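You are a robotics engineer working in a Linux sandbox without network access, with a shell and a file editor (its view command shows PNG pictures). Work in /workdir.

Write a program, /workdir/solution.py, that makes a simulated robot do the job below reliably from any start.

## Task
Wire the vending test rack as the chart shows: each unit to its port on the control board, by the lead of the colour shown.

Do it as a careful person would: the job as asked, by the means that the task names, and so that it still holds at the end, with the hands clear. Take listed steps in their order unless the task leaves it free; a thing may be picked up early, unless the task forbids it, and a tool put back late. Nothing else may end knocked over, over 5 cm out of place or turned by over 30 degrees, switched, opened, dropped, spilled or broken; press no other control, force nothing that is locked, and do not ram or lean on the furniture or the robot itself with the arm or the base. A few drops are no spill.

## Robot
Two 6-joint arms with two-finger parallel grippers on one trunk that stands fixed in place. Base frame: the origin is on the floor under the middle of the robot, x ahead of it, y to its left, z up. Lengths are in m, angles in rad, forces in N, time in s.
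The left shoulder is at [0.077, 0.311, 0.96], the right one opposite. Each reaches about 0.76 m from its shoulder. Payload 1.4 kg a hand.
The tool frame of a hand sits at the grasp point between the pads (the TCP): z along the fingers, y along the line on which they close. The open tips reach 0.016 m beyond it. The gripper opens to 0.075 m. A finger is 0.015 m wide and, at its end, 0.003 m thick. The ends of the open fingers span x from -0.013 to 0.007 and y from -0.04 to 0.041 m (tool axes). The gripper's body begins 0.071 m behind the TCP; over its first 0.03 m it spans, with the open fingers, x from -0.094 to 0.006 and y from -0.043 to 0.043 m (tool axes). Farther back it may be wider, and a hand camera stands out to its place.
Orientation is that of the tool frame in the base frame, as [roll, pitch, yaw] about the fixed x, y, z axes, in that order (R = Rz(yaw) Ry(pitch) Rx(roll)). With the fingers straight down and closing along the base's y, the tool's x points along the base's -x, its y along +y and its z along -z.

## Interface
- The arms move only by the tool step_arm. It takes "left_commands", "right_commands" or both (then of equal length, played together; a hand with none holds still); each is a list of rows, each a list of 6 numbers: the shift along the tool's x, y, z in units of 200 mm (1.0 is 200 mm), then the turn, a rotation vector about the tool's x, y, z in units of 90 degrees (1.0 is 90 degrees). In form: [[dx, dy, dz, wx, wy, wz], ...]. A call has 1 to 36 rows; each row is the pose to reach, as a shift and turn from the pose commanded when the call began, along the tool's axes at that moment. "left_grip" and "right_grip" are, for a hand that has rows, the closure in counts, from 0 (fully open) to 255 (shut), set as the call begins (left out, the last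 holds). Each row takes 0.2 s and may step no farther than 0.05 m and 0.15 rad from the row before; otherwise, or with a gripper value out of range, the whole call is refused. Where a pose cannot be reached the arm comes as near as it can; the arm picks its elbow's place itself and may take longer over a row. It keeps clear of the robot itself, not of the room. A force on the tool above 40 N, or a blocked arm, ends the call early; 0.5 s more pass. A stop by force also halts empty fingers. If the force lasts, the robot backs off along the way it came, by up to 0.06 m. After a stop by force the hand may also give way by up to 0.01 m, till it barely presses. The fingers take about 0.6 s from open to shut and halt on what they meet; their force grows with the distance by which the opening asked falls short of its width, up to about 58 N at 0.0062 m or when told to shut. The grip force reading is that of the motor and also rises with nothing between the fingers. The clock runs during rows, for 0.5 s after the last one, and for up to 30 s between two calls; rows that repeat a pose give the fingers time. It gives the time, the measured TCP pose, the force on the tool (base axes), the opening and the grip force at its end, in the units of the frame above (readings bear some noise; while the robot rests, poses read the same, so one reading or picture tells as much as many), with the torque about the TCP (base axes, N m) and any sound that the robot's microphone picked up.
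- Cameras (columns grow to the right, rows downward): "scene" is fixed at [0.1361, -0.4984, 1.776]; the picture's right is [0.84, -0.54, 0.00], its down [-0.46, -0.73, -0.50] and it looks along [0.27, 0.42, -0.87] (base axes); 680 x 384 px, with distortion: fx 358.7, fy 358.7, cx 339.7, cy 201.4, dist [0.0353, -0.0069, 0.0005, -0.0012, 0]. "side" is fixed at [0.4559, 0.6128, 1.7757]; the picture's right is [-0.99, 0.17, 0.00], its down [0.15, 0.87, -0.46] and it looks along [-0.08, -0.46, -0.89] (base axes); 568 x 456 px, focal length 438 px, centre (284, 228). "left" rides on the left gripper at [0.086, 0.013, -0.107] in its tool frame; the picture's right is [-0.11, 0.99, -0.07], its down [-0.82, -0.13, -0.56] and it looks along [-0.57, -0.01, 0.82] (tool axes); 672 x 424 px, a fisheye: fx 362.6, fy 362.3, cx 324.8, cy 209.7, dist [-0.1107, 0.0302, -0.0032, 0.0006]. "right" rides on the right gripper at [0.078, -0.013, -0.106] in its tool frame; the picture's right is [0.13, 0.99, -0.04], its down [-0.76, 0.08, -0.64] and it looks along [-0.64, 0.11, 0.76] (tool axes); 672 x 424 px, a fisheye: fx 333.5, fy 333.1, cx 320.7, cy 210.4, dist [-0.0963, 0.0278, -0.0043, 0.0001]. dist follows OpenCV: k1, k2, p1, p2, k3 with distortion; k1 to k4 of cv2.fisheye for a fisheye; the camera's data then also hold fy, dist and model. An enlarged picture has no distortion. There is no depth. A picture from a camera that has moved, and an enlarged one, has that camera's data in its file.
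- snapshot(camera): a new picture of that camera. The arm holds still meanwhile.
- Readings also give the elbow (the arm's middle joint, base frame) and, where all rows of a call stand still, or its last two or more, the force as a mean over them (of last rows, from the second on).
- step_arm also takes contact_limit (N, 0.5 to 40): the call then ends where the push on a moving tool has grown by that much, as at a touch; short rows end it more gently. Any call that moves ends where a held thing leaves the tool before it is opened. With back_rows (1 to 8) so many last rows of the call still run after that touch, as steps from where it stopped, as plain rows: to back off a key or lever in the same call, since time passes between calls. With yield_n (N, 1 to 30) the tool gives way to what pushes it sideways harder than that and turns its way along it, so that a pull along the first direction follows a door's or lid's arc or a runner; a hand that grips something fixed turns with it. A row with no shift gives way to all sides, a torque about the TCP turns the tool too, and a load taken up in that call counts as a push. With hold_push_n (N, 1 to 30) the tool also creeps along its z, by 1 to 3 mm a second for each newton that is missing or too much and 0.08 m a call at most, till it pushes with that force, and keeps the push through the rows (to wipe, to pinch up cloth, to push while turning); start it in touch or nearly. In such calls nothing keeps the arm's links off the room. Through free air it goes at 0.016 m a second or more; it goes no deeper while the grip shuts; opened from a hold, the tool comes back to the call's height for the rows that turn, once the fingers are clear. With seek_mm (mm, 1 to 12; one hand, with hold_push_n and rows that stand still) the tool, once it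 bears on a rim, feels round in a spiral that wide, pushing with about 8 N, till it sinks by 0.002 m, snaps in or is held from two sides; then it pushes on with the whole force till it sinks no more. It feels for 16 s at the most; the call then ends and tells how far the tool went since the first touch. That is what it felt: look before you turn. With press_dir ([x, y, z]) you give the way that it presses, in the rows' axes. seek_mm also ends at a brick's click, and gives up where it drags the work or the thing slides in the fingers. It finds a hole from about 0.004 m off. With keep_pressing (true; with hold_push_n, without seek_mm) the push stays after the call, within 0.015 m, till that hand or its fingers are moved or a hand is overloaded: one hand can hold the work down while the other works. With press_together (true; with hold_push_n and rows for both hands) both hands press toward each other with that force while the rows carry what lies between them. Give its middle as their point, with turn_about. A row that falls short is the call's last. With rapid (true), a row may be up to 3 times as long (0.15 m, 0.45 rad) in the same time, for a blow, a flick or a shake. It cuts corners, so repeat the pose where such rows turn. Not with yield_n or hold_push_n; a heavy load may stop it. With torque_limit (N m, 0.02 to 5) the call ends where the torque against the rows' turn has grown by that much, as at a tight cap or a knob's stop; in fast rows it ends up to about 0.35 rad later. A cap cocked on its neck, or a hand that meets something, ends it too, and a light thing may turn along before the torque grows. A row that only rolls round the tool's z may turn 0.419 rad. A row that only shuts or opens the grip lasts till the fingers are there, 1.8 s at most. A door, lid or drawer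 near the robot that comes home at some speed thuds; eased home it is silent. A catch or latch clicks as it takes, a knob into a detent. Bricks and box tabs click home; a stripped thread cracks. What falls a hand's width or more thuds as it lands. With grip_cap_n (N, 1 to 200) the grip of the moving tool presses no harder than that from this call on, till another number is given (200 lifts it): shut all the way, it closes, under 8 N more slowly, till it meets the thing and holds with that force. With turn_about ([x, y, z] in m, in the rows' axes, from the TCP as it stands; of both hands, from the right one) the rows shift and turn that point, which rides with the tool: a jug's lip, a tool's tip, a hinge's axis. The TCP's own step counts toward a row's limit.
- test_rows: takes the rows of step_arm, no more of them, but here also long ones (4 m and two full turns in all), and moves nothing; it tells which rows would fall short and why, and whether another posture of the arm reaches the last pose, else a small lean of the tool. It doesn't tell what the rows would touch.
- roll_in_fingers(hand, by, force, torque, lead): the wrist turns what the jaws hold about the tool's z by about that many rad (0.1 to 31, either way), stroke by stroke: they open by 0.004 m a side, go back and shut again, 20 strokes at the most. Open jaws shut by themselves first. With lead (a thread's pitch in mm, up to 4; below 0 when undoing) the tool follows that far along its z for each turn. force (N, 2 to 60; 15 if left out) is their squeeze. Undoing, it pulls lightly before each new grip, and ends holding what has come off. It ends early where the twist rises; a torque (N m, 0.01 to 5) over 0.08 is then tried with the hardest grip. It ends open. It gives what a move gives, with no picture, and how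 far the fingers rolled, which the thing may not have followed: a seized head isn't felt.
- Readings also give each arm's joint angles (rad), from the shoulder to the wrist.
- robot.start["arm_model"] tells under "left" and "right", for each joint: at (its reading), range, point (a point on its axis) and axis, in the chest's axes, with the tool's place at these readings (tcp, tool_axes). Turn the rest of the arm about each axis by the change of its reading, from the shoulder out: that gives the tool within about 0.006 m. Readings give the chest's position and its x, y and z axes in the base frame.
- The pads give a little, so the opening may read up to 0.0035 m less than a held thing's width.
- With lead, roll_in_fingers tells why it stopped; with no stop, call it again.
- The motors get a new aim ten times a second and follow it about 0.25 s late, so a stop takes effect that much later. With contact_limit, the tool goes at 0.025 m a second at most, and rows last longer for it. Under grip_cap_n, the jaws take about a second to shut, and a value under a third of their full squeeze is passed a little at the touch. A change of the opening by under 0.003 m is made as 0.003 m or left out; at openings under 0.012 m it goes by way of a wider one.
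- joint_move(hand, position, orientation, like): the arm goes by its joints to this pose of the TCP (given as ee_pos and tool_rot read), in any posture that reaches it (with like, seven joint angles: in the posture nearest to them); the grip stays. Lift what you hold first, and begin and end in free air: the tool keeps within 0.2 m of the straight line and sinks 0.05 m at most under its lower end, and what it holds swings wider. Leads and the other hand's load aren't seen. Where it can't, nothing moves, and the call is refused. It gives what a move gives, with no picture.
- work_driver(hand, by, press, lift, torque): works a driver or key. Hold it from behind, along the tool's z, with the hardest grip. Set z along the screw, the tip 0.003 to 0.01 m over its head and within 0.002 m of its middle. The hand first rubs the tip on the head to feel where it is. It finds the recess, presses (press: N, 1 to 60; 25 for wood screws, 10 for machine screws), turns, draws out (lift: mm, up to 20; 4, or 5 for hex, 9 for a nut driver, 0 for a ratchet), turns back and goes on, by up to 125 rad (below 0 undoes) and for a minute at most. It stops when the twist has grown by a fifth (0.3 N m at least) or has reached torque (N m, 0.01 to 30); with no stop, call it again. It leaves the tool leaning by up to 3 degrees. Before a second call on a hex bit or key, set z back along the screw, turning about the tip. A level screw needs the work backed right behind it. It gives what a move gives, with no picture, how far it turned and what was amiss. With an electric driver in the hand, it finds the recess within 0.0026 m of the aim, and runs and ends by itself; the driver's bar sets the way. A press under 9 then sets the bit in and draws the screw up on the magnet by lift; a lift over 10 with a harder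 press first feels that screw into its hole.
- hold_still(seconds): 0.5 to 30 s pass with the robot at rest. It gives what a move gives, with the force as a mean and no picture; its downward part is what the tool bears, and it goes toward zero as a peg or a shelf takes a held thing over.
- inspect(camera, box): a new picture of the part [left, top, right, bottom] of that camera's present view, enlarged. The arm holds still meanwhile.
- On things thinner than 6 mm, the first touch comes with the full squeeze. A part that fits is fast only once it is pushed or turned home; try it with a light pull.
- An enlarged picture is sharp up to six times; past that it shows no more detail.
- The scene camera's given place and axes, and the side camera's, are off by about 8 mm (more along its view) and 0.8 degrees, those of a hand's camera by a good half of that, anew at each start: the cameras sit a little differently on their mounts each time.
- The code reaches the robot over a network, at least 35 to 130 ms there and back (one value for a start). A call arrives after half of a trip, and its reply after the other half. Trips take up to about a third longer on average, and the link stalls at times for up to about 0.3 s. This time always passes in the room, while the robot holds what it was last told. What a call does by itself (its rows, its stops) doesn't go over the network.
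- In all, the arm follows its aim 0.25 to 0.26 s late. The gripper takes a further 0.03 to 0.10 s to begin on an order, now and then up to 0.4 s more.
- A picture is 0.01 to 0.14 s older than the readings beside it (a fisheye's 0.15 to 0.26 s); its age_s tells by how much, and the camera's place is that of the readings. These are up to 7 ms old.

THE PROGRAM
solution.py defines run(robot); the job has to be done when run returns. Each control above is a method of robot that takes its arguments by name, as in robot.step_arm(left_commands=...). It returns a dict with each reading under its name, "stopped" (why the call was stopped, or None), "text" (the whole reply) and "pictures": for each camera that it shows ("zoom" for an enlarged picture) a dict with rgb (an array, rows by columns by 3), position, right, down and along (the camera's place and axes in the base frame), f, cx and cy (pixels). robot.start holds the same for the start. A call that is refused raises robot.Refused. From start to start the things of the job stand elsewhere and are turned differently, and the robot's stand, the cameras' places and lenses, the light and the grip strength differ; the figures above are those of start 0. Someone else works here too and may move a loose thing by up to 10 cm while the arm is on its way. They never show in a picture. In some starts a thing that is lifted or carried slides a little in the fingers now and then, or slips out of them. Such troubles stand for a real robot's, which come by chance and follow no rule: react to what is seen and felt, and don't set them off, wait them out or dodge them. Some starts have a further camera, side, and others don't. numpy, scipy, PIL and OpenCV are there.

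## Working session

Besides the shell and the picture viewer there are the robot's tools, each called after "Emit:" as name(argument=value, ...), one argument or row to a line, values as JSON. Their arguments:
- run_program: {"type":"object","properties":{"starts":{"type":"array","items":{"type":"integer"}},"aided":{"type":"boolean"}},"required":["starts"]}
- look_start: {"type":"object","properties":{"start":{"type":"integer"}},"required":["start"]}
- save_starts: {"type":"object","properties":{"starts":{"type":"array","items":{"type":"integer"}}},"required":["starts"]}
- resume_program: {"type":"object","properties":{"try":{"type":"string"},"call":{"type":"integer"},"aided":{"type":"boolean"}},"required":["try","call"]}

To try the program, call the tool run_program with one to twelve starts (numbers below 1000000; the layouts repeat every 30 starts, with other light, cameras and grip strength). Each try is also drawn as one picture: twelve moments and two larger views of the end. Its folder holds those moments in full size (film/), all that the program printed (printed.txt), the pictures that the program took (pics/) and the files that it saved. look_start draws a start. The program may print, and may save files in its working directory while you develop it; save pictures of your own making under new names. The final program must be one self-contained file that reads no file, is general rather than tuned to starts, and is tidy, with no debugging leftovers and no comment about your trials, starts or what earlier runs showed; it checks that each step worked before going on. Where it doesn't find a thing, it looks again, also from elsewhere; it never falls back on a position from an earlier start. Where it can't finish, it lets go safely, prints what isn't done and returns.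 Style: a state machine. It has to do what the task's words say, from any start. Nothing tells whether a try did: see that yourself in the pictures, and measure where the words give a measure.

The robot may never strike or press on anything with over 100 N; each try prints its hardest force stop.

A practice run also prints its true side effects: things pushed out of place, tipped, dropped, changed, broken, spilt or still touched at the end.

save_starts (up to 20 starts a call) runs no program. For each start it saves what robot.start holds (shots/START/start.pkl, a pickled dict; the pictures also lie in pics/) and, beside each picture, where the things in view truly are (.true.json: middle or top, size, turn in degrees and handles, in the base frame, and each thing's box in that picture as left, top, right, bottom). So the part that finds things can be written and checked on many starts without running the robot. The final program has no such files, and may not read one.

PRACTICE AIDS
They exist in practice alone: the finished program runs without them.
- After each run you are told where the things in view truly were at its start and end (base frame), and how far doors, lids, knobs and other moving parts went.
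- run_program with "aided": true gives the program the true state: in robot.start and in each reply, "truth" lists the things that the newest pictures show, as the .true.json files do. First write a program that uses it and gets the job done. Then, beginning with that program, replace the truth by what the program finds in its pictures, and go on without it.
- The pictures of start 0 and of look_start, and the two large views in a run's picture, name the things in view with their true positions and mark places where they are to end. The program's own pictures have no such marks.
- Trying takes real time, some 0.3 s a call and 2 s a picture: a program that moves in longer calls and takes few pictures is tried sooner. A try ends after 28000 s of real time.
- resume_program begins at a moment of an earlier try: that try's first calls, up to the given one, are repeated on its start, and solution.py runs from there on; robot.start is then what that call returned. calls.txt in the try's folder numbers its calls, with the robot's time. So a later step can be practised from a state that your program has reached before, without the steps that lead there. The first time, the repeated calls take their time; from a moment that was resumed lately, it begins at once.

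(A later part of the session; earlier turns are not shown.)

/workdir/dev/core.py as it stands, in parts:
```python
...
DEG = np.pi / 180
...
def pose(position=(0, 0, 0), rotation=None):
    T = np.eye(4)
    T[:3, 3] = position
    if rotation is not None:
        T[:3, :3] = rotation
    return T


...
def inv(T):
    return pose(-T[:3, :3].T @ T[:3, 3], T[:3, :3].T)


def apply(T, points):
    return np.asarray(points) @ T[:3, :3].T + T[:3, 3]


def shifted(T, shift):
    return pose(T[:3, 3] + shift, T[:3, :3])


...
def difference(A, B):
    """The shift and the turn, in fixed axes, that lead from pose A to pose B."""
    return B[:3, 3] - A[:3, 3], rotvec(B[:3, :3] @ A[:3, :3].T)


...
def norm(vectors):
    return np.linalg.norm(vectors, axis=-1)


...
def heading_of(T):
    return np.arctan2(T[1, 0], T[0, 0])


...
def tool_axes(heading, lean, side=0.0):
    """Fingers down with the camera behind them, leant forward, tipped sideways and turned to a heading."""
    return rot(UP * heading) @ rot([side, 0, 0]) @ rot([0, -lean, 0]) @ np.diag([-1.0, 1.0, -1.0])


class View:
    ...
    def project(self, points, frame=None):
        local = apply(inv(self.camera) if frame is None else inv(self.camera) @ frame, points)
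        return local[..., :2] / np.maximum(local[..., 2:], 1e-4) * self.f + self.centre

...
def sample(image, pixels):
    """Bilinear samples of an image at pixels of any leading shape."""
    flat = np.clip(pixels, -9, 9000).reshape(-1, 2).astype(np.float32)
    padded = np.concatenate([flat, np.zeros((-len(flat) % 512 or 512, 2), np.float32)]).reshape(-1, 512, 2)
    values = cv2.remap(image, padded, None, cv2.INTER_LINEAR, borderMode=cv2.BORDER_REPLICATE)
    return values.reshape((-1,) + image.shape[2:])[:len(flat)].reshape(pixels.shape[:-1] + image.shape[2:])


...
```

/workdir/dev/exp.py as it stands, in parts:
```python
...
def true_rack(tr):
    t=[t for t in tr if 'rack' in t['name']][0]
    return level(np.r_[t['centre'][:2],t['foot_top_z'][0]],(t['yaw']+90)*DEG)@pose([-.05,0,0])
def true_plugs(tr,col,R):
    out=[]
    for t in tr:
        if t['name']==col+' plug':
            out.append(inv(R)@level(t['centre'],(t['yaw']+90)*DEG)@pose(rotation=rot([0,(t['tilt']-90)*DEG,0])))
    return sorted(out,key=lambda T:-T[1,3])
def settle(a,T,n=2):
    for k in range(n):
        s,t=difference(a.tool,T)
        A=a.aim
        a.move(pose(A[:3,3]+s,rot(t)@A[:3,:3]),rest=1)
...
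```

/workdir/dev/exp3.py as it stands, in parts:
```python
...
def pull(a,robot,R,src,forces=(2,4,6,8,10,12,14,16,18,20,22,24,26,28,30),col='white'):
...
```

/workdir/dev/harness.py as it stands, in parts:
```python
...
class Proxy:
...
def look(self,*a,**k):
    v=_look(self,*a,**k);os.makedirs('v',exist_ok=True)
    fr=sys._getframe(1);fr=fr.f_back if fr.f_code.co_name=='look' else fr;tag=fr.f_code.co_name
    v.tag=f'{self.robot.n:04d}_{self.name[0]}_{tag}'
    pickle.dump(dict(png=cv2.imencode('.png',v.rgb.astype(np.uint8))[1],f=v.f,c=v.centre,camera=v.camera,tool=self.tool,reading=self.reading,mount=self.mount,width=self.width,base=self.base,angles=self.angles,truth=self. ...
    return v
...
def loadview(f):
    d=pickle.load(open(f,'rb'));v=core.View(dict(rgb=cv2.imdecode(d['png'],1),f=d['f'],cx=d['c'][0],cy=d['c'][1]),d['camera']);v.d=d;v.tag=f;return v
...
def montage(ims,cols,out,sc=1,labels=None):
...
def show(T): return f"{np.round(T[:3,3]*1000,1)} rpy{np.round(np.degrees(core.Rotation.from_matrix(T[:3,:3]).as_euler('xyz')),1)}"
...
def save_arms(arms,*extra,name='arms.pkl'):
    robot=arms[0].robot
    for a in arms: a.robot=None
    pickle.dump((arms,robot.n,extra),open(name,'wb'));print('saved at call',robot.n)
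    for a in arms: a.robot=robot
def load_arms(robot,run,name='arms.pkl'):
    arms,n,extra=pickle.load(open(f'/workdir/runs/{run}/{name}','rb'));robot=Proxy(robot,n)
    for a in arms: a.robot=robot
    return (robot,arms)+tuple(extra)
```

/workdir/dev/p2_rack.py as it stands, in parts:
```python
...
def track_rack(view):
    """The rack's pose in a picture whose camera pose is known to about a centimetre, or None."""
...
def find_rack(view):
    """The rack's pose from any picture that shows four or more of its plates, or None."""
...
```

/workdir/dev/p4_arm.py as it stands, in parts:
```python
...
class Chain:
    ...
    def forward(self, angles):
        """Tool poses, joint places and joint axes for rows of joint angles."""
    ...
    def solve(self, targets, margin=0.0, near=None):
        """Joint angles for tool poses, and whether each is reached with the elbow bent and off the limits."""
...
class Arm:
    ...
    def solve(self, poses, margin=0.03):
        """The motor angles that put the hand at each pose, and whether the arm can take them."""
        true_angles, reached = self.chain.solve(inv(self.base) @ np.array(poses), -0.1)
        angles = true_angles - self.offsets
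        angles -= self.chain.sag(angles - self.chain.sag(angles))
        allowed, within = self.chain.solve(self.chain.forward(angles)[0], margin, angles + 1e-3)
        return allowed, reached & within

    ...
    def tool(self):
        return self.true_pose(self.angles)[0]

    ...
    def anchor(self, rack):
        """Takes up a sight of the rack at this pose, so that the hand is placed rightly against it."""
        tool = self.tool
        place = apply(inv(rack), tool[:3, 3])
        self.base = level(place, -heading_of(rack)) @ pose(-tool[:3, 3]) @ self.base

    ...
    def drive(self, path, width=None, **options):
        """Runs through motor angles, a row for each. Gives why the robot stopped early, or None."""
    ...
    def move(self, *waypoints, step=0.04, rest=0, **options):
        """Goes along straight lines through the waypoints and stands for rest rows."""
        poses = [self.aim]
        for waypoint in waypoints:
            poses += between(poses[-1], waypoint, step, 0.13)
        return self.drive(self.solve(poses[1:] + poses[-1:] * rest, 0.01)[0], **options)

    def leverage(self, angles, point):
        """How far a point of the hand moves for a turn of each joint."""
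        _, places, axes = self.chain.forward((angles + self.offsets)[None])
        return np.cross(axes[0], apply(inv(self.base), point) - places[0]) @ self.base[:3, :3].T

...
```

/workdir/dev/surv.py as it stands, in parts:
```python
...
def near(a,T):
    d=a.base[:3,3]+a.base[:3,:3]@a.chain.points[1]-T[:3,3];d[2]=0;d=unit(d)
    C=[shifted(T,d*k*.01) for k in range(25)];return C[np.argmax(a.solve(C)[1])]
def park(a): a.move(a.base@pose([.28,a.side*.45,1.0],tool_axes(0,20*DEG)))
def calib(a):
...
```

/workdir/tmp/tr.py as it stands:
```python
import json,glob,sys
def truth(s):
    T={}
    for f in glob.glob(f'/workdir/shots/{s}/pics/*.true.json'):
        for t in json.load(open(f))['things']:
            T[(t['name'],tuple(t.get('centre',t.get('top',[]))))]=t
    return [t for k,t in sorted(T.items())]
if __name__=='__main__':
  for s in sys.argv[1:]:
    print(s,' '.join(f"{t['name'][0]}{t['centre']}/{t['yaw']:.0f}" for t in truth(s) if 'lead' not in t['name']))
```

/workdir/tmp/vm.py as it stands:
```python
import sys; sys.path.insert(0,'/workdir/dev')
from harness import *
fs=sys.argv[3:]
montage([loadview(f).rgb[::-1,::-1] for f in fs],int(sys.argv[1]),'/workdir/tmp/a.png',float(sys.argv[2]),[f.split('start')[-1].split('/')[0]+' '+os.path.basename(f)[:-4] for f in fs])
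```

View /workdir/tmp/a.png

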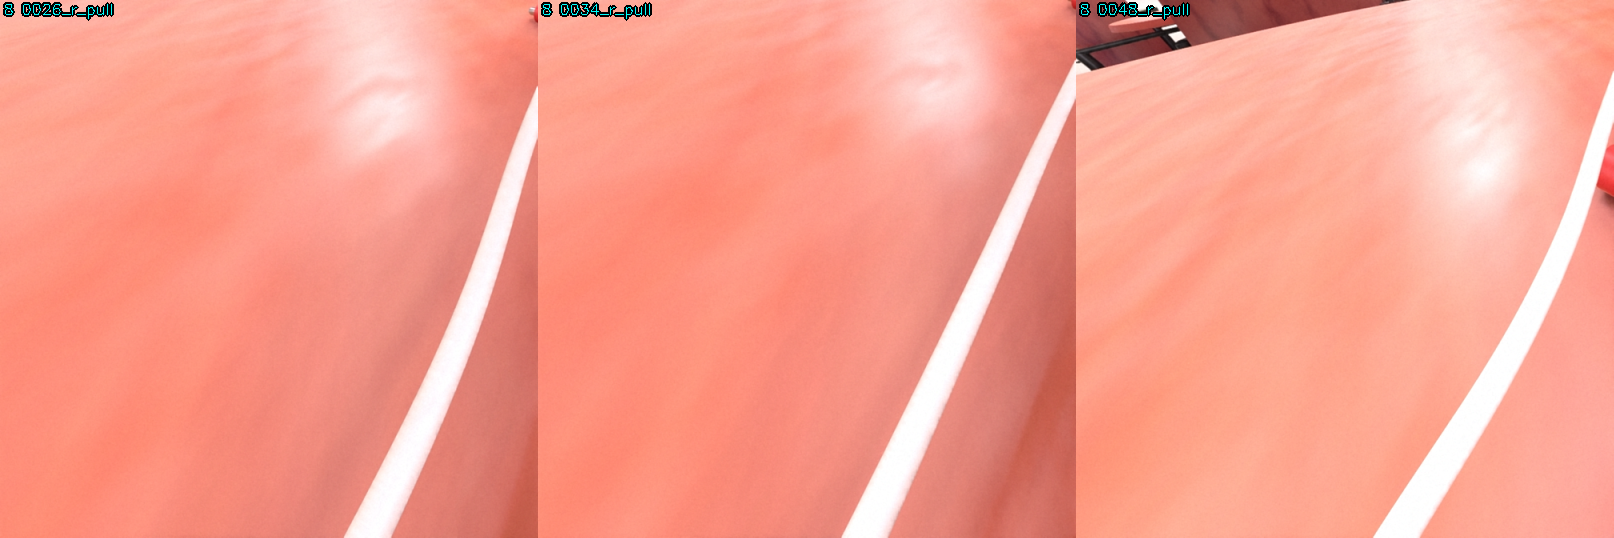

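View /workdir/runs/016_start8/film.png

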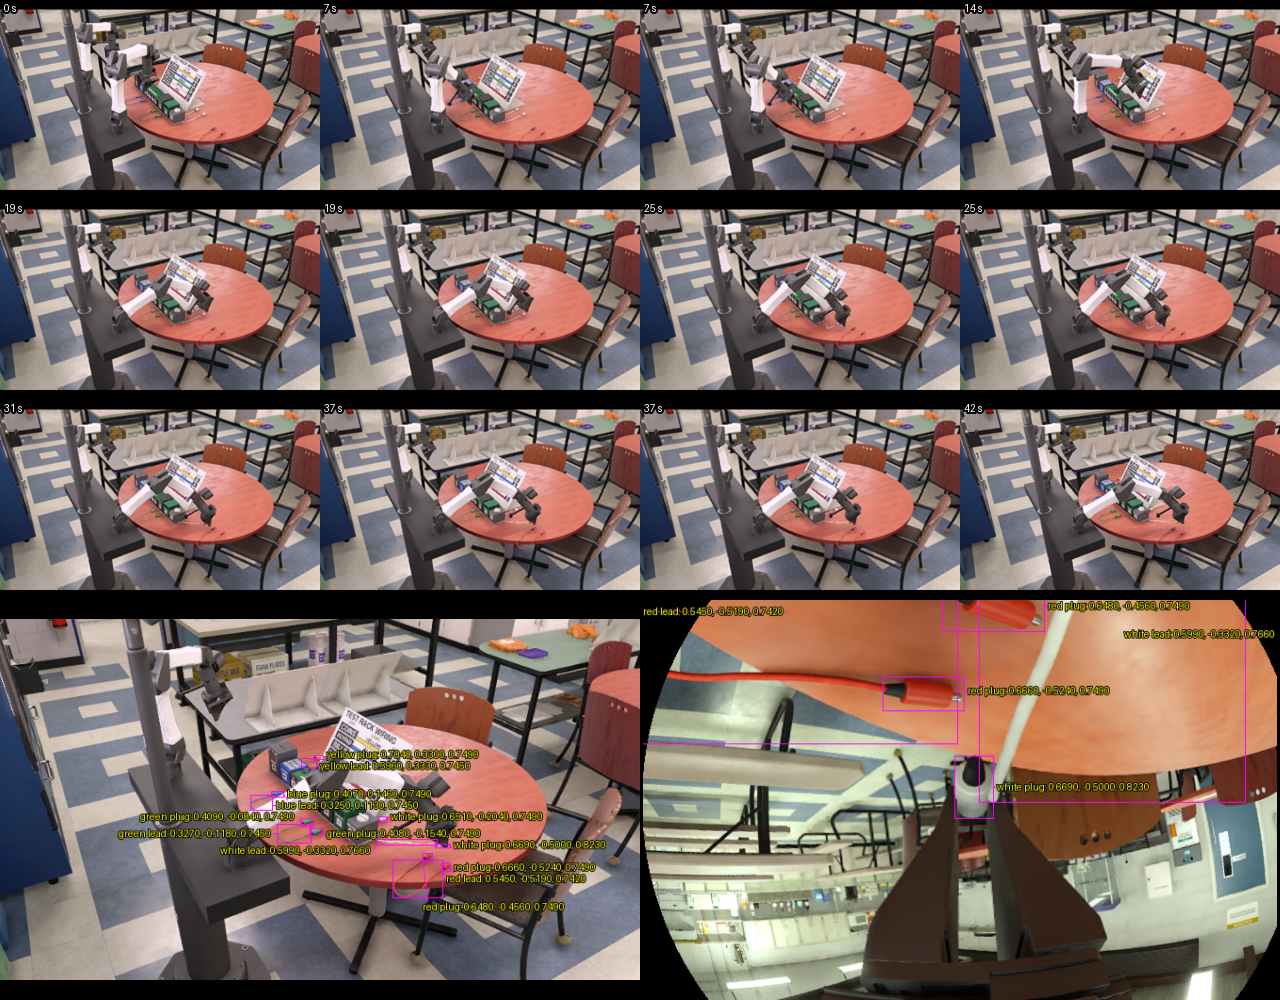

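```bash
cd /workdir && python - <<'E'
import sys; sys.path.insert(0,'/workdir/dev'); sys.path.insert(0,'/workdir/tmp')
from exp import *
from tr import truth
for s in range(40):
    tr=truth(s)
    try:R=true_rack(tr)
    except IndexError: print(s,'no rack');continue
    o=''
    for c in ('yellow','white'):
        P=true_plugs(tr,c,R);L=[t for t in tr if t['name']==c+' lead']
        o+=c[0]+' '+' '.join(f"({p[0,3]*100:.0f},{p[1,3]*100:.0f},{heading_of(p)/DEG:.0f})" for p in P)+(' mid(%.0f,%.0f)'%tuple(apply(inv(R),L[0]['centre'])[:2]*100) if L else '')+'  '
    t=[t for t in tr if 'rack' in t['name']][0]
    print(s,o,t['tilt'],round(t['foot_top_z'][1]-t['foot_top_z'][0],3))
E
```

```text
0 no rack
1 no rack
2 no rack
3 y (28,36,-13) (27,29,-13) mid(18,35)  w (14,-33,-5) (13,-40,-5) mid(3,-35)   0 0.125
4 no rack
5 y (17,36,13) (19,30,13) mid(8,34)  w (9,-35,-11) (7,-41,-11) mid(-3,-36)   0 0.125
6 no rack
7 no rack
8 y (24,31,-20) (22,25,-20) mid(14,31)  w (24,-24,4) (24,-31,4) mid(13,-28)   1 0.126
9 no rack
10 no rack
11 y (14,35,4) (14,28,4) mid(6,34)  w (26,-27,-14) (24,-34,-15) mid(14,-28)   0 0.125
12 no rack
13 no rack
14 no rack
15 no rack
16 no rack
17 y (6,42,5) (6,35,5) mid(-4,38)  w (18,-30,31) (22,-36,31) mid(11,-39)   0 0.125
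18 no rack
19 no rack
20 y (19,41,42) (24,36,42) mid(12,35)  w (22,-30,-9) (21,-37,-9) mid(11,-34)   0 0.125
21 y (20,37,-4) (20,30,-4) mid(10,34)  w (19,-32,-19) (16,-38,-19) mid(7,-34)   0 0.126
22 no rack
23 y (12,39,36) (16,34,36) mid(5,34)  w (24,-25,-13) (23,-32,-13) mid(14,-31)   0 0.125
24 no rack
25 y (7,42,-4) (7,35,-4) mid(-3,39)  w (18,-26,-20) (16,-33,-21) mid(11,-23)   0 0.125
26 no rack
27 no rack
28 no rack
29 y (19,31,34) (23,25,34) mid(13,22)  w (20,-27,-9) (19,-34,-10) mid(10,-33)   1 0.126
30 no rack
31 no rack
32 no rack
33 no rack
34 no rack
35 no rack
36 no rack
37 y (17,43,-37) (13,37,-37) mid(7,46)  w (6,-35,-27) (3,-42,-27) mid(-5,-34)   0 0.125
38 no rack
39 no rack
```

```bash
cd /workdir && cat > dev/exp4.py <<'E'
from exp3 import *
def run(robot):
    sys.stdout=open('out.txt','w',1)
    robot,arms,R,G=load_arms(robot,'016_start8');a=arms[1]
    T=pose([.04,-.46,.04],tool_axes(-60*DEG,30*DEG));print(a.solve([T])[1])
    a.move(T,step=.02,rest=1)
    pull(a,robot,R,np.array([.07,-.3,0.03]),(5,10,14,17,19,21,21,23,23,23,25,25,25,25,27,27,27,27))
    a.move(a.tool,rest=1);a.move(shifted(a.aim,[0,.03,-.02]),rest=1);a.move(a.aim,rest=2,width=.05);a.move(shifted(a.aim,[0,0,.1]))
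    a.move(surv.near(a,pose([.1,-.48,.2],tool_axes(30*DEG,20*DEG))),rest=1);a.look([.1,-.3,0],.6)
E
cat > dev/exp5.py <<'E'
from exp3 import *
def run(robot):
    sys.stdout=open('out.txt','w',1)
    robot=Proxy(robot)
    arms=[Arm(robot,n) for n in ('left','right')]
    surv.park(arms[0]);a=arms[1];surv.calib(a)
    T=pose([.04,-.279,.06],tool_axes(0,15*DEG))
    a.move(shifted(T,[-.03,0,.12]),shifted(T,[0,0,.07]),rest=1);v=a.look([0,-.25,.05],.9);r=track_rack(v);print(show(r));a.anchor(r)
    settle(a,shifted(T,[0,0,.065]),1);save_arms(arms)
    a.move(T,step=.01,rest=1);print(show(a.tool),a.force);a.look([0,-.25,.05],.9)
    a.move(a.aim,rest=3,width=0);print(show(a.tool),a.force,a.width)
    T0=a.tool;save_arms(arms,name='arms2.pkl')
    for F in (4,8,11,14,16,18,20,22,24,26,28,30):
        q=a.solve([T0])[0][0];q=q+a.leverage(q,[.05,-.279,.06])[:,2]*F/STIFFNESS
        n=int(abs(q-a.command).max()/.04)+1
        s=a.drive([a.command+(q-a.command)*(k+1)/n for k in range(n)]+[q]);a.look([0,-.25,.03],.9)
        print(F,s,show(a.tool),np.round(a.force,1),robot.rack['centre'],robot.last.get('heard'))
        if s or a.tool[2,3]>T0[2,3]+.035:break
    a.move(T0,step=.015,rest=1)
E
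cat > solution.py <<'E'
import sys; sys.path.insert(0,'/workdir/dev')
import exp4,exp5
def run(robot): (exp4 if robot.start['clock']>1 else exp5).run(robot)
E
```

```text
(no output)
```

Emit:
resume_program(
  try="016_start8",
  call=22,
  aided=true,
)

```text
start 8: the program crashed; ended at 29 s after 3 calls; force stops 0; side effects: vr white lead b is still touched; picture: runs/017_start8/film.png
truly, at the start (base frame, m): yellow lead middle [0.596, 0.333, 0.745]; yellow plug middle [0.704, 0.33, 0.749], turned -111.0 degrees; yellow plug middle [0.679, 0.264, 0.749], turned -111.0 degrees; blue lead middle [0.325, 0.113, 0.745]; blue plug middle [0.407, 0.146, 0.749], turned -91.0 degrees; blue plug middle [0.406, 0.076, 0.749], turned -91.0 degrees; green lead middle [0.327, -0.118, 0.745]; green plug middle [0.409, -0.084, 0.749], turned -91.0 degrees; green plug middle [0.408, -0.154, 0.749], turned -91.0 degrees; white lead middle [0.583, -0.266, 0.745]; white plug middle [0.689, -0.225, 0.749], turned -87.0 degrees; white plug middle [0.693, -0.295, 0.749], turned -87.0 degrees; red lead middle [0.545, -0.519, 0.742]; red plug middle [0.648, -0.456, 0.749], turned -75.0 degrees; red plug middle [0.666, -0.524, 0.749], turned -75.0 degrees; vending test rack middle [0.504, 0.02, 0.805], turned -91.0 degrees
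truly, at the end (base frame, m): yellow lead middle [0.596, 0.333, 0.745]; yellow plug middle [0.704, 0.33, 0.749], turned -111.0 degrees; blue lead middle [0.325, 0.113, 0.745]; blue plug middle [0.407, 0.146, 0.749], turned -91.0 degrees; blue plug middle [0.406, 0.076, 0.749], turned -91.0 degrees; green lead middle [0.327, -0.118, 0.745]; green plug middle [0.409, -0.084, 0.749], turned -91.0 degrees; green plug middle [0.408, -0.154, 0.749], turned -91.0 degrees; white lead middle [0.536, -0.295, 0.752]; white plug middle [0.689, -0.226, 0.749], turned -87.0 degrees; white plug middle [0.478, -0.453, 0.775], turned -152.0 degrees; red lead middle [0.545, -0.519, 0.742]; red plug middle [0.648, -0.456, 0.749], turned -75.0 degrees; red plug middle [0.666, -0.524, 0.749], turned -75.0 degrees
Traceback (most recent call last):
  File "solution.py", line 3, in run
    def run(robot): (exp4 if robot.start['clock']>1 else exp5).run(robot)
                    ~~~~~~~~~~~~~~~~~~~~~~~~~~~~~~~~~~~~~~~~~~~~~~^^^^^^^
  File "/workdir/dev/exp4.py", line 7, in run
    pull(a,robot,R,np.array([.07,-.3,0.03]),(5,10,14,17,19,21,21,23,23,23,25,25,25,25,27,27,27,27))
    ~~~~^^^^^^^^^^^^^^^^^^^^^^^^^^^^^^^^^^^^^^^^^^^^^^^^^^^^^^^^^^^^^^^^^^^^^^^^^^^^^^^^^^^^^^^^^^^
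  File "/workdir/dev/exp3.py", line 29, in pull
    print(F,s,round(t*1000),np.round(a.force,1),[show(p) for p in true_plugs(robot.truth,col,R)],robot.rack['centre'],robot.last.get('heard'))
                                                                                                 ~~~~~~~~~~^^^^^^^^^^
TypeError: 'NoneType' object is not subscriptable
```

Emit:
run_program(
  starts=[6],
  aided=true,
)

```text
start 6: the program ran to its end; ended at 29 s after 24 calls; force stops 0; side effects: none; picture: runs/018_start6/film.png
truly, at the start (base frame, m): yellow lead middle [0.66, 0.441, 0.737]; yellow plug middle [0.768, 0.442, 0.741], turned -109.0 degrees; yellow plug middle [0.745, 0.375, 0.741], turned -109.0 degrees; blue lead middle [0.393, 0.116, 0.737]; blue plug middle [0.471, 0.156, 0.741], turned -86.0 degrees; blue plug middle [0.476, 0.087, 0.741], turned -86.0 degrees; green lead middle [0.388, -0.105, 0.737]; green plug middle [0.472, -0.077, 0.741], turned -94.0 degrees; green plug middle [0.467, -0.147, 0.741], turned -94.0 degrees; white lead middle [0.563, -0.254, 0.737]; white plug middle [0.677, -0.256, 0.742], turned -109.0 degrees; white plug middle [0.653, -0.323, 0.741], turned -109.0 degrees; red lead middle [0.577, -0.366, 0.737]; red plug middle [0.693, -0.399, 0.741], turned -123.0 degrees; red plug middle [0.656, -0.458, 0.741], turned -123.0 degrees
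truly, at the end (base frame, m): yellow lead middle [0.66, 0.441, 0.737]; yellow plug middle [0.768, 0.442, 0.741], turned -109.0 degrees; yellow plug middle [0.745, 0.375, 0.741], turned -109.0 degrees; blue lead middle [0.393, 0.116, 0.737]; blue plug middle [0.471, 0.156, 0.741], turned -86.0 degrees; blue plug middle [0.476, 0.087, 0.741], turned -86.0 degrees; green lead middle [0.388, -0.105, 0.737]; green plug middle [0.472, -0.077, 0.741], turned -94.0 degrees; green plug middle [0.467, -0.147, 0.741], turned -94.0 degrees; white lead middle [0.563, -0.254, 0.737]; white plug middle [0.677, -0.256, 0.742], turned -109.0 degrees; white plug middle [0.653, -0.323, 0.741], turned -109.0 degrees; red lead middle [0.577, -0.366, 0.737]; red plug middle [0.693, -0.399, 0.741], turned -123.0 degrees; red plug middle [0.656, -0.458, 0.741], turned -123.0 degrees; vending test rack middle [0.579, 0.03, 0.797], turned -91.0 degrees
```

```bash
cd /workdir && for d in runs/017* runs/018*; do echo $d; cat $d/out.txt | sed 's/rpy//g;s/  */ /g'; done; python tmp/vm.py 4 0.7 $(ls runs/017_start8/v/*_run.pkl) $(ls runs/018_start6/v/*_run.pkl | sed -n '1p;2p;$p')
```

```text
runs/017_start8
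[ True]
runs/018_start6
right 5 True True [0.6 0.2 0.5 0. 0. 0.1] [ 7.2 5.3 -2.2] [524. 35.8 733.4] [ 0.1 0.1 -0.4]
[ 0.9 -1.1 -3.3] [-0.2 0. 0. ]
saved at call 14
[ 43.2 -277.9 116.7] [177.7 17.1 179.7] [-0.0392 -1.6685 19.3027]
[ 44.5 -248.6 117.7] [ 172.7 18. -179.9] [-3.5621 2.7069 17.5865] 0.0
saved at call 17
4 None [ 53. -245.6 131.6] [ 172.1 20.4 -179.9] [10. 2.2 0.2] [0.579, 0.03, 0.797] None
8 None [ 64.1 -247.7 147. ] [172.3 23.7 180. ] [13.5 2.8 -0.1] [0.579, 0.03, 0.797] None
11 None [ 69.2 -246.7 160.7] [172.2 26.1 179.9] [-1.4 1. -1.8] [0.579, 0.03, 0.797] Nonels: cannot access 'runs/017_start8/v/*_run.pkl': No such file or directory
```

View /workdir/tmp/a.png

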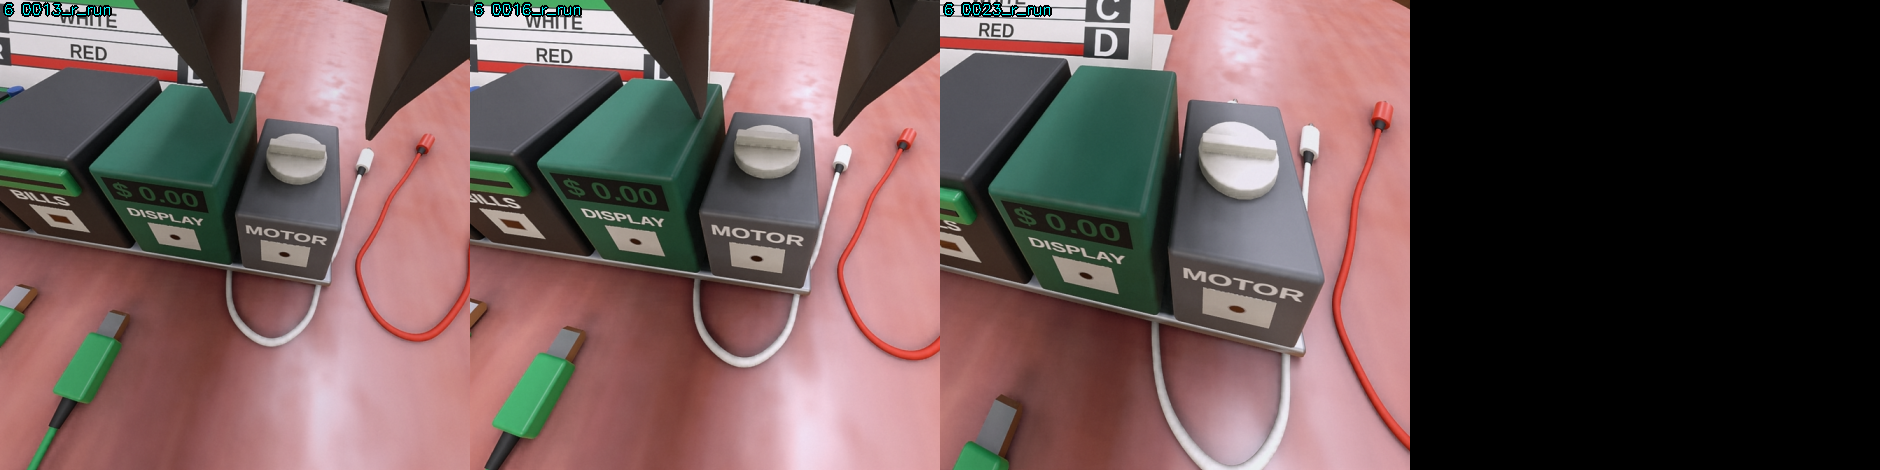

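```bash
cd /workdir && sed -i "s/robot.rack\['centre'\]/robot.rack and robot.rack['centre']/" dev/exp3.py dev/exp5.py && cat > tmp/t.py <<'E'
import sys,glob; sys.path.insert(0,'/workdir/dev')
from exp import *
def rect(v,o,u,w,ur,wr,res=.0004):
    U,Wv=np.meshgrid(np.arange(ur[0],ur[1],res*np.sign(ur[1]-ur[0])),np.arange(wr[0],wr[1],res*np.sign(wr[1]-wr[0])))
    im=np.clip(sample(v.rgb,v.project(np.array(o)+U[...,None]*u+Wv[...,None]*w))*1.3,0,255).astype(np.uint8).copy()
    for k in range(-40,40):
        x=int(abs(k*.01-ur[0])/res);y=int(abs(k*.01-wr[0])/res)
        if min(ur)<k*.01<max(ur):
            im[::5,x]=(0,255,255)
            if k%2==0:cv2.putText(im,str(k),(x-8,12),0,.4,(255,255,0),1)
        if min(wr)<k*.01<max(wr):
            im[y,::5]=(0,255,255);cv2.putText(im,str(k),(0,y+4),0,.4,(255,255,0),1)
    return im
fs=sorted(glob.glob('/workdir/runs/009_start6/v/*_calib.pkl'))
def V(f):
    v=loadview(f);r=find_rack(v);v.camera=inv(r)@v.camera;return v
X,Y,Z=np.eye(3)
a=rect(V(fs[2]),[0,0,0],Y,Z,(.34,0),(.15,-.01));b=rect(V(fs[7]),[0,0,0],Y,Z,(0,-.34),(.15,-.01))
c=rect(V(fs[3]),[0,0,.124],Y,X,(.34,0),(.13,-.03));d=rect(V(fs[8]),[0,0,.084],Y,X,(0,-.34),(.13,-.03))
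e=rect(V(fs[3]),[0,0,.010],Y,X,(.34,0),(.13,-.03));f=rect(V(fs[8]),[0,0,.010],Y,X,(0,-.34),(.13,-.03))
montage([a,b,c,d,e,f],2,'/workdir/tmp/a.png')
E
python tmp/t.py
```

```text
(no output)
```

View /workdir/tmp/a.png

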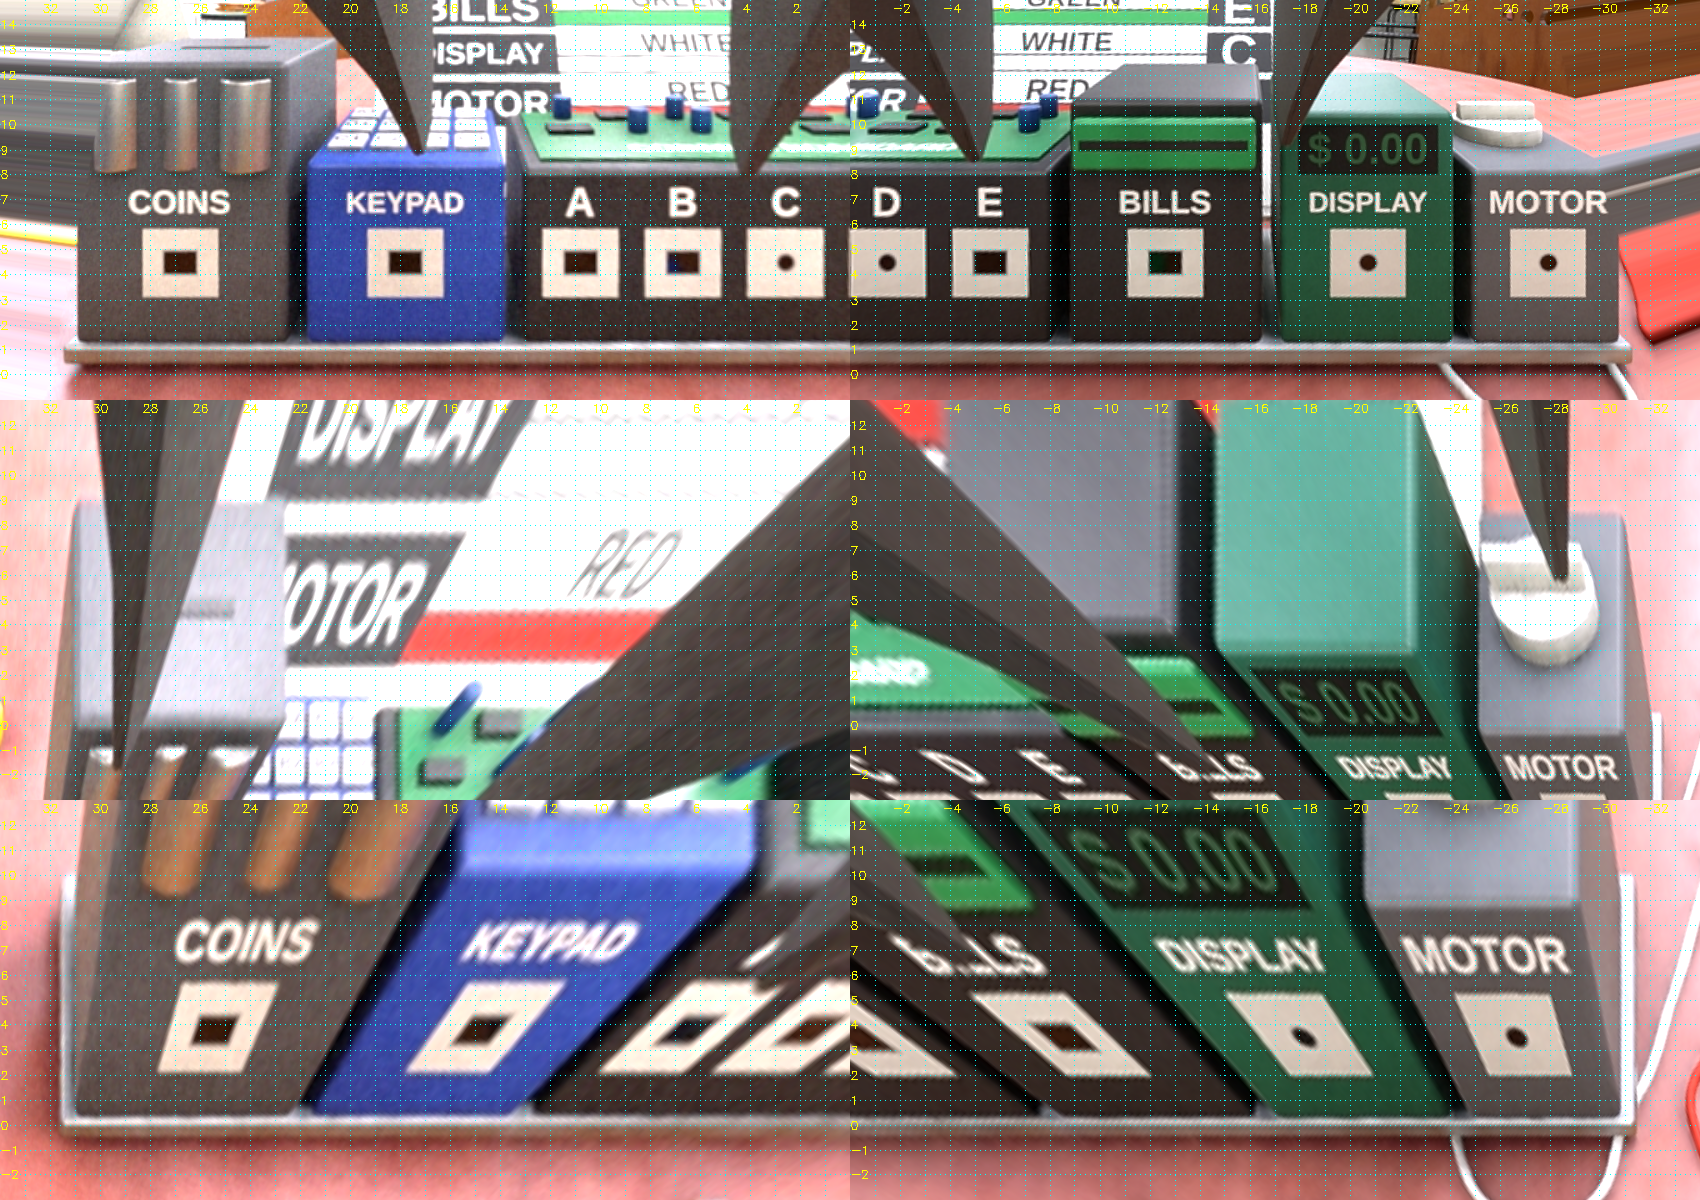

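Emit:
resume_program(
  try="016_start8",
  call=22,
  aided=true,
)

```text
start 8: the program ran to its end; ended at 57 s after 43 calls; force stops 0; side effects: none; picture: runs/019_start8/film.png
truly, at the start (base frame, m): yellow lead middle [0.596, 0.333, 0.745]; yellow plug middle [0.704, 0.33, 0.749], turned -111.0 degrees; yellow plug middle [0.679, 0.264, 0.749], turned -111.0 degrees; blue lead middle [0.325, 0.113, 0.745]; blue plug middle [0.407, 0.146, 0.749], turned -91.0 degrees; blue plug middle [0.406, 0.076, 0.749], turned -91.0 degrees; green lead middle [0.327, -0.118, 0.745]; green plug middle [0.409, -0.084, 0.749], turned -91.0 degrees; green plug middle [0.408, -0.154, 0.749], turned -91.0 degrees; white lead middle [0.583, -0.266, 0.745]; white plug middle [0.689, -0.225, 0.749], turned -87.0 degrees; white plug middle [0.693, -0.295, 0.749], turned -87.0 degrees; red lead middle [0.545, -0.519, 0.742]; red plug middle [0.648, -0.456, 0.749], turned -75.0 degrees; red plug middle [0.666, -0.524, 0.749], turned -75.0 degrees; vending test rack middle [0.504, 0.02, 0.805], turned -91.0 degrees
truly, at the end (base frame, m): yellow lead middle [0.596, 0.333, 0.745]; yellow plug middle [0.704, 0.33, 0.749], turned -111.0 degrees; blue lead middle [0.325, 0.113, 0.745]; blue plug middle [0.407, 0.146, 0.749], turned -91.0 degrees; blue plug middle [0.406, 0.076, 0.749], turned -91.0 degrees; green lead middle [0.327, -0.118, 0.745]; green plug middle [0.409, -0.084, 0.749], turned -91.0 degrees; green plug middle [0.408, -0.154, 0.749], turned -91.0 degrees; white lead middle [0.517, -0.328, 0.746]; white plug middle [0.647, -0.213, 0.749], turned -79.0 degrees; white plug middle [0.46, -0.498, 0.719], turned -159.0 degrees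; red lead middle [0.544, -0.519, 0.742]; red plug middle [0.647, -0.456, 0.749], turned -74.0 degrees; red plug middle [0.665, -0.524, 0.749], turned -75.0 degrees
```

```bash
cd /workdir && for d in runs/019*; do echo $d; cat $d/out.txt | sed 's/rpy//g;s/  */ /g'; done
```

```text
runs/019_start8
[ True]
5 None -1 [ 1.2 1.4 -2.2] ['[ 239.3 -242.7 7. ] [0. 0. 4.]', '[ 33.3 -473.4 34. ] [ 0. -8. -61.]'] None None
10 None 19 [0.4 7. 1. ] ['[ 239.3 -242.7 7. ] [0. 0. 4.]', '[ 34.5 -484.3 35. ] [ 0. -8. -61.]'] None None
14 None 32 [ 0.3 14.5 -2.6] ['[ 239.3 -242.7 7. ] [0. 0. 4.]', '[ 34.5 -488.3 33. ] [ 0. -8. -61.]'] None None
17 None 38 [ 1.7 17.7 -2.2] ['[ 238.2 -241.8 7. ] [0. 0. 4.]', '[ 34.6 -492.3 32. ] [ 0. 0. -63.]'] None None
19 None 44 [ 3.9 17.6 -3. ] ['[ 232.2 -240.9 7. ] [0. 0. 3.]', '[ 31.8 -503.4 32. ] [ 0. 0. -63.]'] None None
21 None 55 [ 2.5 21.3 -3. ] ['[ 226.2 -238. 7. ] [0. 0. 4.]', '[ 28.9 -512.4 33. ] [ -0. 1. -64.]'] None None
21 None 66 [ 3.7 21.4 -2.7] ['[ 225.2 -238. 7. ] [0. 0. 4.]', '[ 31. -513.4 32. ] [ 0. 1. -62.]'] None None
23 None 67 [ 5.5 21.7 -2.6] ['[ 218.1 -236.1 7. ] [0. 0. 7.]', '[ 28.1 -521.5 32. ] [ -0. 3. -63.]'] None None
23 None 76 [ 5.1 22.8 -3.9] ['[ 218.1 -236.1 7. ] [0. 0. 7.]', '[ 31.1 -522.4 31. ] [ 0. 3. -62.]'] None None
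23 None 77 [ 3.3 20.8 -2.6] ['[ 205.1 -232.3 7. ] [0. 0. 9.]', '[ 23.3 -531.5 31. ] [ 0. 5. -63.]'] None None
25 None 87 [ 2.8 25.8 -2.6] ['[ 205.1 -232.3 7. ] [0. 0. 9.]', '[ 28.3 -533.5 32. ] [ 0. 5. -61.]'] None None
25 None 89 [-2.3 26.5 -0.8] ['[ 204.1 -232.3 7. ] [0. 0. 9.]', '[ 28.3 -534.5 31. ] [ 0. 5. -62.]'] None None
25 None 90 [ 2.6 25. -3.3] ['[ 204.1 -232.3 7. ] [ 0. 0. 10.]', '[ 27.3 -535.5 31. ] [ -0. 6. -62.]'] None None
25 None 91 [ 3.6 25.9 -2.2] ['[ 204.1 -232.3 7. ] [ 0. 0. 10.]', '[ 28.3 -535.5 31. ] [ -0. 6. -62.]'] None None
27 None 92 [ 3.3 26.6 -2.6] ['[ 203.1 -232.4 7. ] [ 0. 0. 10.]', '[ 28.4 -536.5 30. ] [ 0. 7. -62.]'] None None
27 None 93 [ 2.8 26.8 -2.3] ['[ 202.1 -231.4 7. ] [ 0. 0. 10.]', '[ 28.4 -537.5 31. ] [ 0. 8. -62.]'] None None
27 None 94 [ 3.5 25.6 -2. ] ['[ 197. -229.5 7. ] [ 0. 0. 12.]', '[ 26.4 -540.5 31. ] [ 0. 8. -63.]'] None None
27 None 98 [ 7.2 25.1 -3.7] ['[ 197. -228.5 7. ] [ 0. 0. 12.]', '[ 27.4 -541.5 31. ] [ 0. 8. -63.]'] None None
```

```bash
cd /workdir
cat > dev/exp5.py <<'E'
from exp3 import *
def lift(a,robot,point,forces=(4,8,11,14,16,18,20,22,24,26,28,30)):
    T0=a.tool
    for F in forces:
        q=a.solve([T0])[0][0];q=q+a.leverage(q,point)[:,2]*F/STIFFNESS
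        if not a.chain.solve(a.chain.forward(q[None])[0],0,q)[1][0]: print('limit',q);break
        n=int(abs(q-a.command).max()/.04)+1
        s=a.drive([a.command+(q-a.command)*(k+1)/n for k in range(n)]+[q]);v=a.look([0,-.25,.03],1);r=track_rack(v)
        print(F,s,show(a.tool),np.round(a.force,1),robot.rack['centre'],robot.last.get('heard'),a.width,r is not None and (show(r),apply(r,[0,-.28,0])),round(norm(difference(a.tool,a.aim)[0]),3))
        if s or a.tool[2,3]>T0[2,3]+.035:break
    a.move(T0,step=.015,rest=1)
def run(robot):
    sys.stdout=open('out.txt','w',1)
    robot,arms=load_arms(robot,'018_start6');a=arms[1];robot.rack=dict(centre=0)
    T=pose([.044,-.279,.100],tool_axes(0,15*DEG))
    a.move(T,step=.01,rest=1,width=.05);print(show(a.tool),a.force);a.look([0.04,-.279,.09],.5)
    a.move(a.aim,rest=3,width=0);print(show(a.tool),a.force,a.width);a.look([0.04,-.279,.09],.5)
    if a.width>.01: lift(a,robot,[.044,-.279,.09])
    a.move(a.aim,rest=2,width=OPEN)
    a.move(shifted(T,[0,0,.04]))
    T=pose([.045,-.2075,.108],tool_axes(0,15*DEG))
    a.move(shifted(T,[0,0,.03]),rest=1);settle(a,shifted(T,[0,0,.024]),2);print(show(a.tool));a.look([0.04,-.2,.1],.5)
    a.move(shifted(a.aim,[0,0,-.028]),step=.007,rest=1);print(show(a.tool),a.force);a.look([0.04,-.2,.1],.5)
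    a.move(a.aim,rest=3,width=0);print(show(a.tool),a.force,a.width);save_arms(arms,name='arms2.pkl')
    if a.width>.05: lift(a,robot,[.045,-.206,.1])
E
cat > solution.py <<'E'
import sys; sys.path.insert(0,'/workdir/dev')
from exp5 import run
E
```

```text
(no output)
```

Emit:
resume_program(
  try="018_start6",
  call=14,
  aided=true,
)

```text
start 6: the program ran to its end; ended at 65 s after 59 calls; force stops 1, the hardest at 40 N; side effects: vr rack is still touched; picture: runs/020_start6/film.png
truly, at the start (base frame, m): yellow lead middle [0.66, 0.441, 0.737]; yellow plug middle [0.768, 0.442, 0.741], turned -109.0 degrees; yellow plug middle [0.745, 0.375, 0.741], turned -109.0 degrees; blue lead middle [0.393, 0.116, 0.737]; blue plug middle [0.471, 0.156, 0.741], turned -86.0 degrees; blue plug middle [0.476, 0.087, 0.741], turned -86.0 degrees; green lead middle [0.388, -0.105, 0.737]; green plug middle [0.472, -0.077, 0.741], turned -94.0 degrees; green plug middle [0.467, -0.147, 0.741], turned -94.0 degrees; white lead middle [0.563, -0.254, 0.737]; white plug middle [0.677, -0.256, 0.742], turned -109.0 degrees; white plug middle [0.653, -0.323, 0.741], turned -109.0 degrees; red lead middle [0.577, -0.366, 0.737]; red plug middle [0.693, -0.399, 0.741], turned -123.0 degrees; red plug middle [0.656, -0.458, 0.741], turned -123.0 degrees
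truly, at the end (base frame, m): yellow lead middle [0.66, 0.441, 0.737]; yellow plug middle [0.768, 0.442, 0.741], turned -109.0 degrees; yellow plug middle [0.745, 0.375, 0.741], turned -109.0 degrees; blue lead middle [0.393, 0.116, 0.737]; blue plug middle [0.471, 0.156, 0.741], turned -86.0 degrees; blue plug middle [0.476, 0.087, 0.741], turned -86.0 degrees; green lead middle [0.388, -0.105, 0.737]; green plug middle [0.472, -0.077, 0.741], turned -94.0 degrees; green plug middle [0.467, -0.147, 0.741], turned -94.0 degrees; white lead middle [0.563, -0.254, 0.737]; white plug middle [0.677, -0.256, 0.741], turned -108.0 degrees; white plug middle [0.653, -0.323, 0.741], turned -109.0 degrees; red lead middle [0.577, -0.366, 0.737]; red plug middle [0.693, -0.399, 0.741], turned -123.0 degrees; red plug middle [0.656, -0.458, 0.741], turned -123.0 degrees; vending test rack middle [0.579, 0.03, 0.797], turned -91.0 degrees
```

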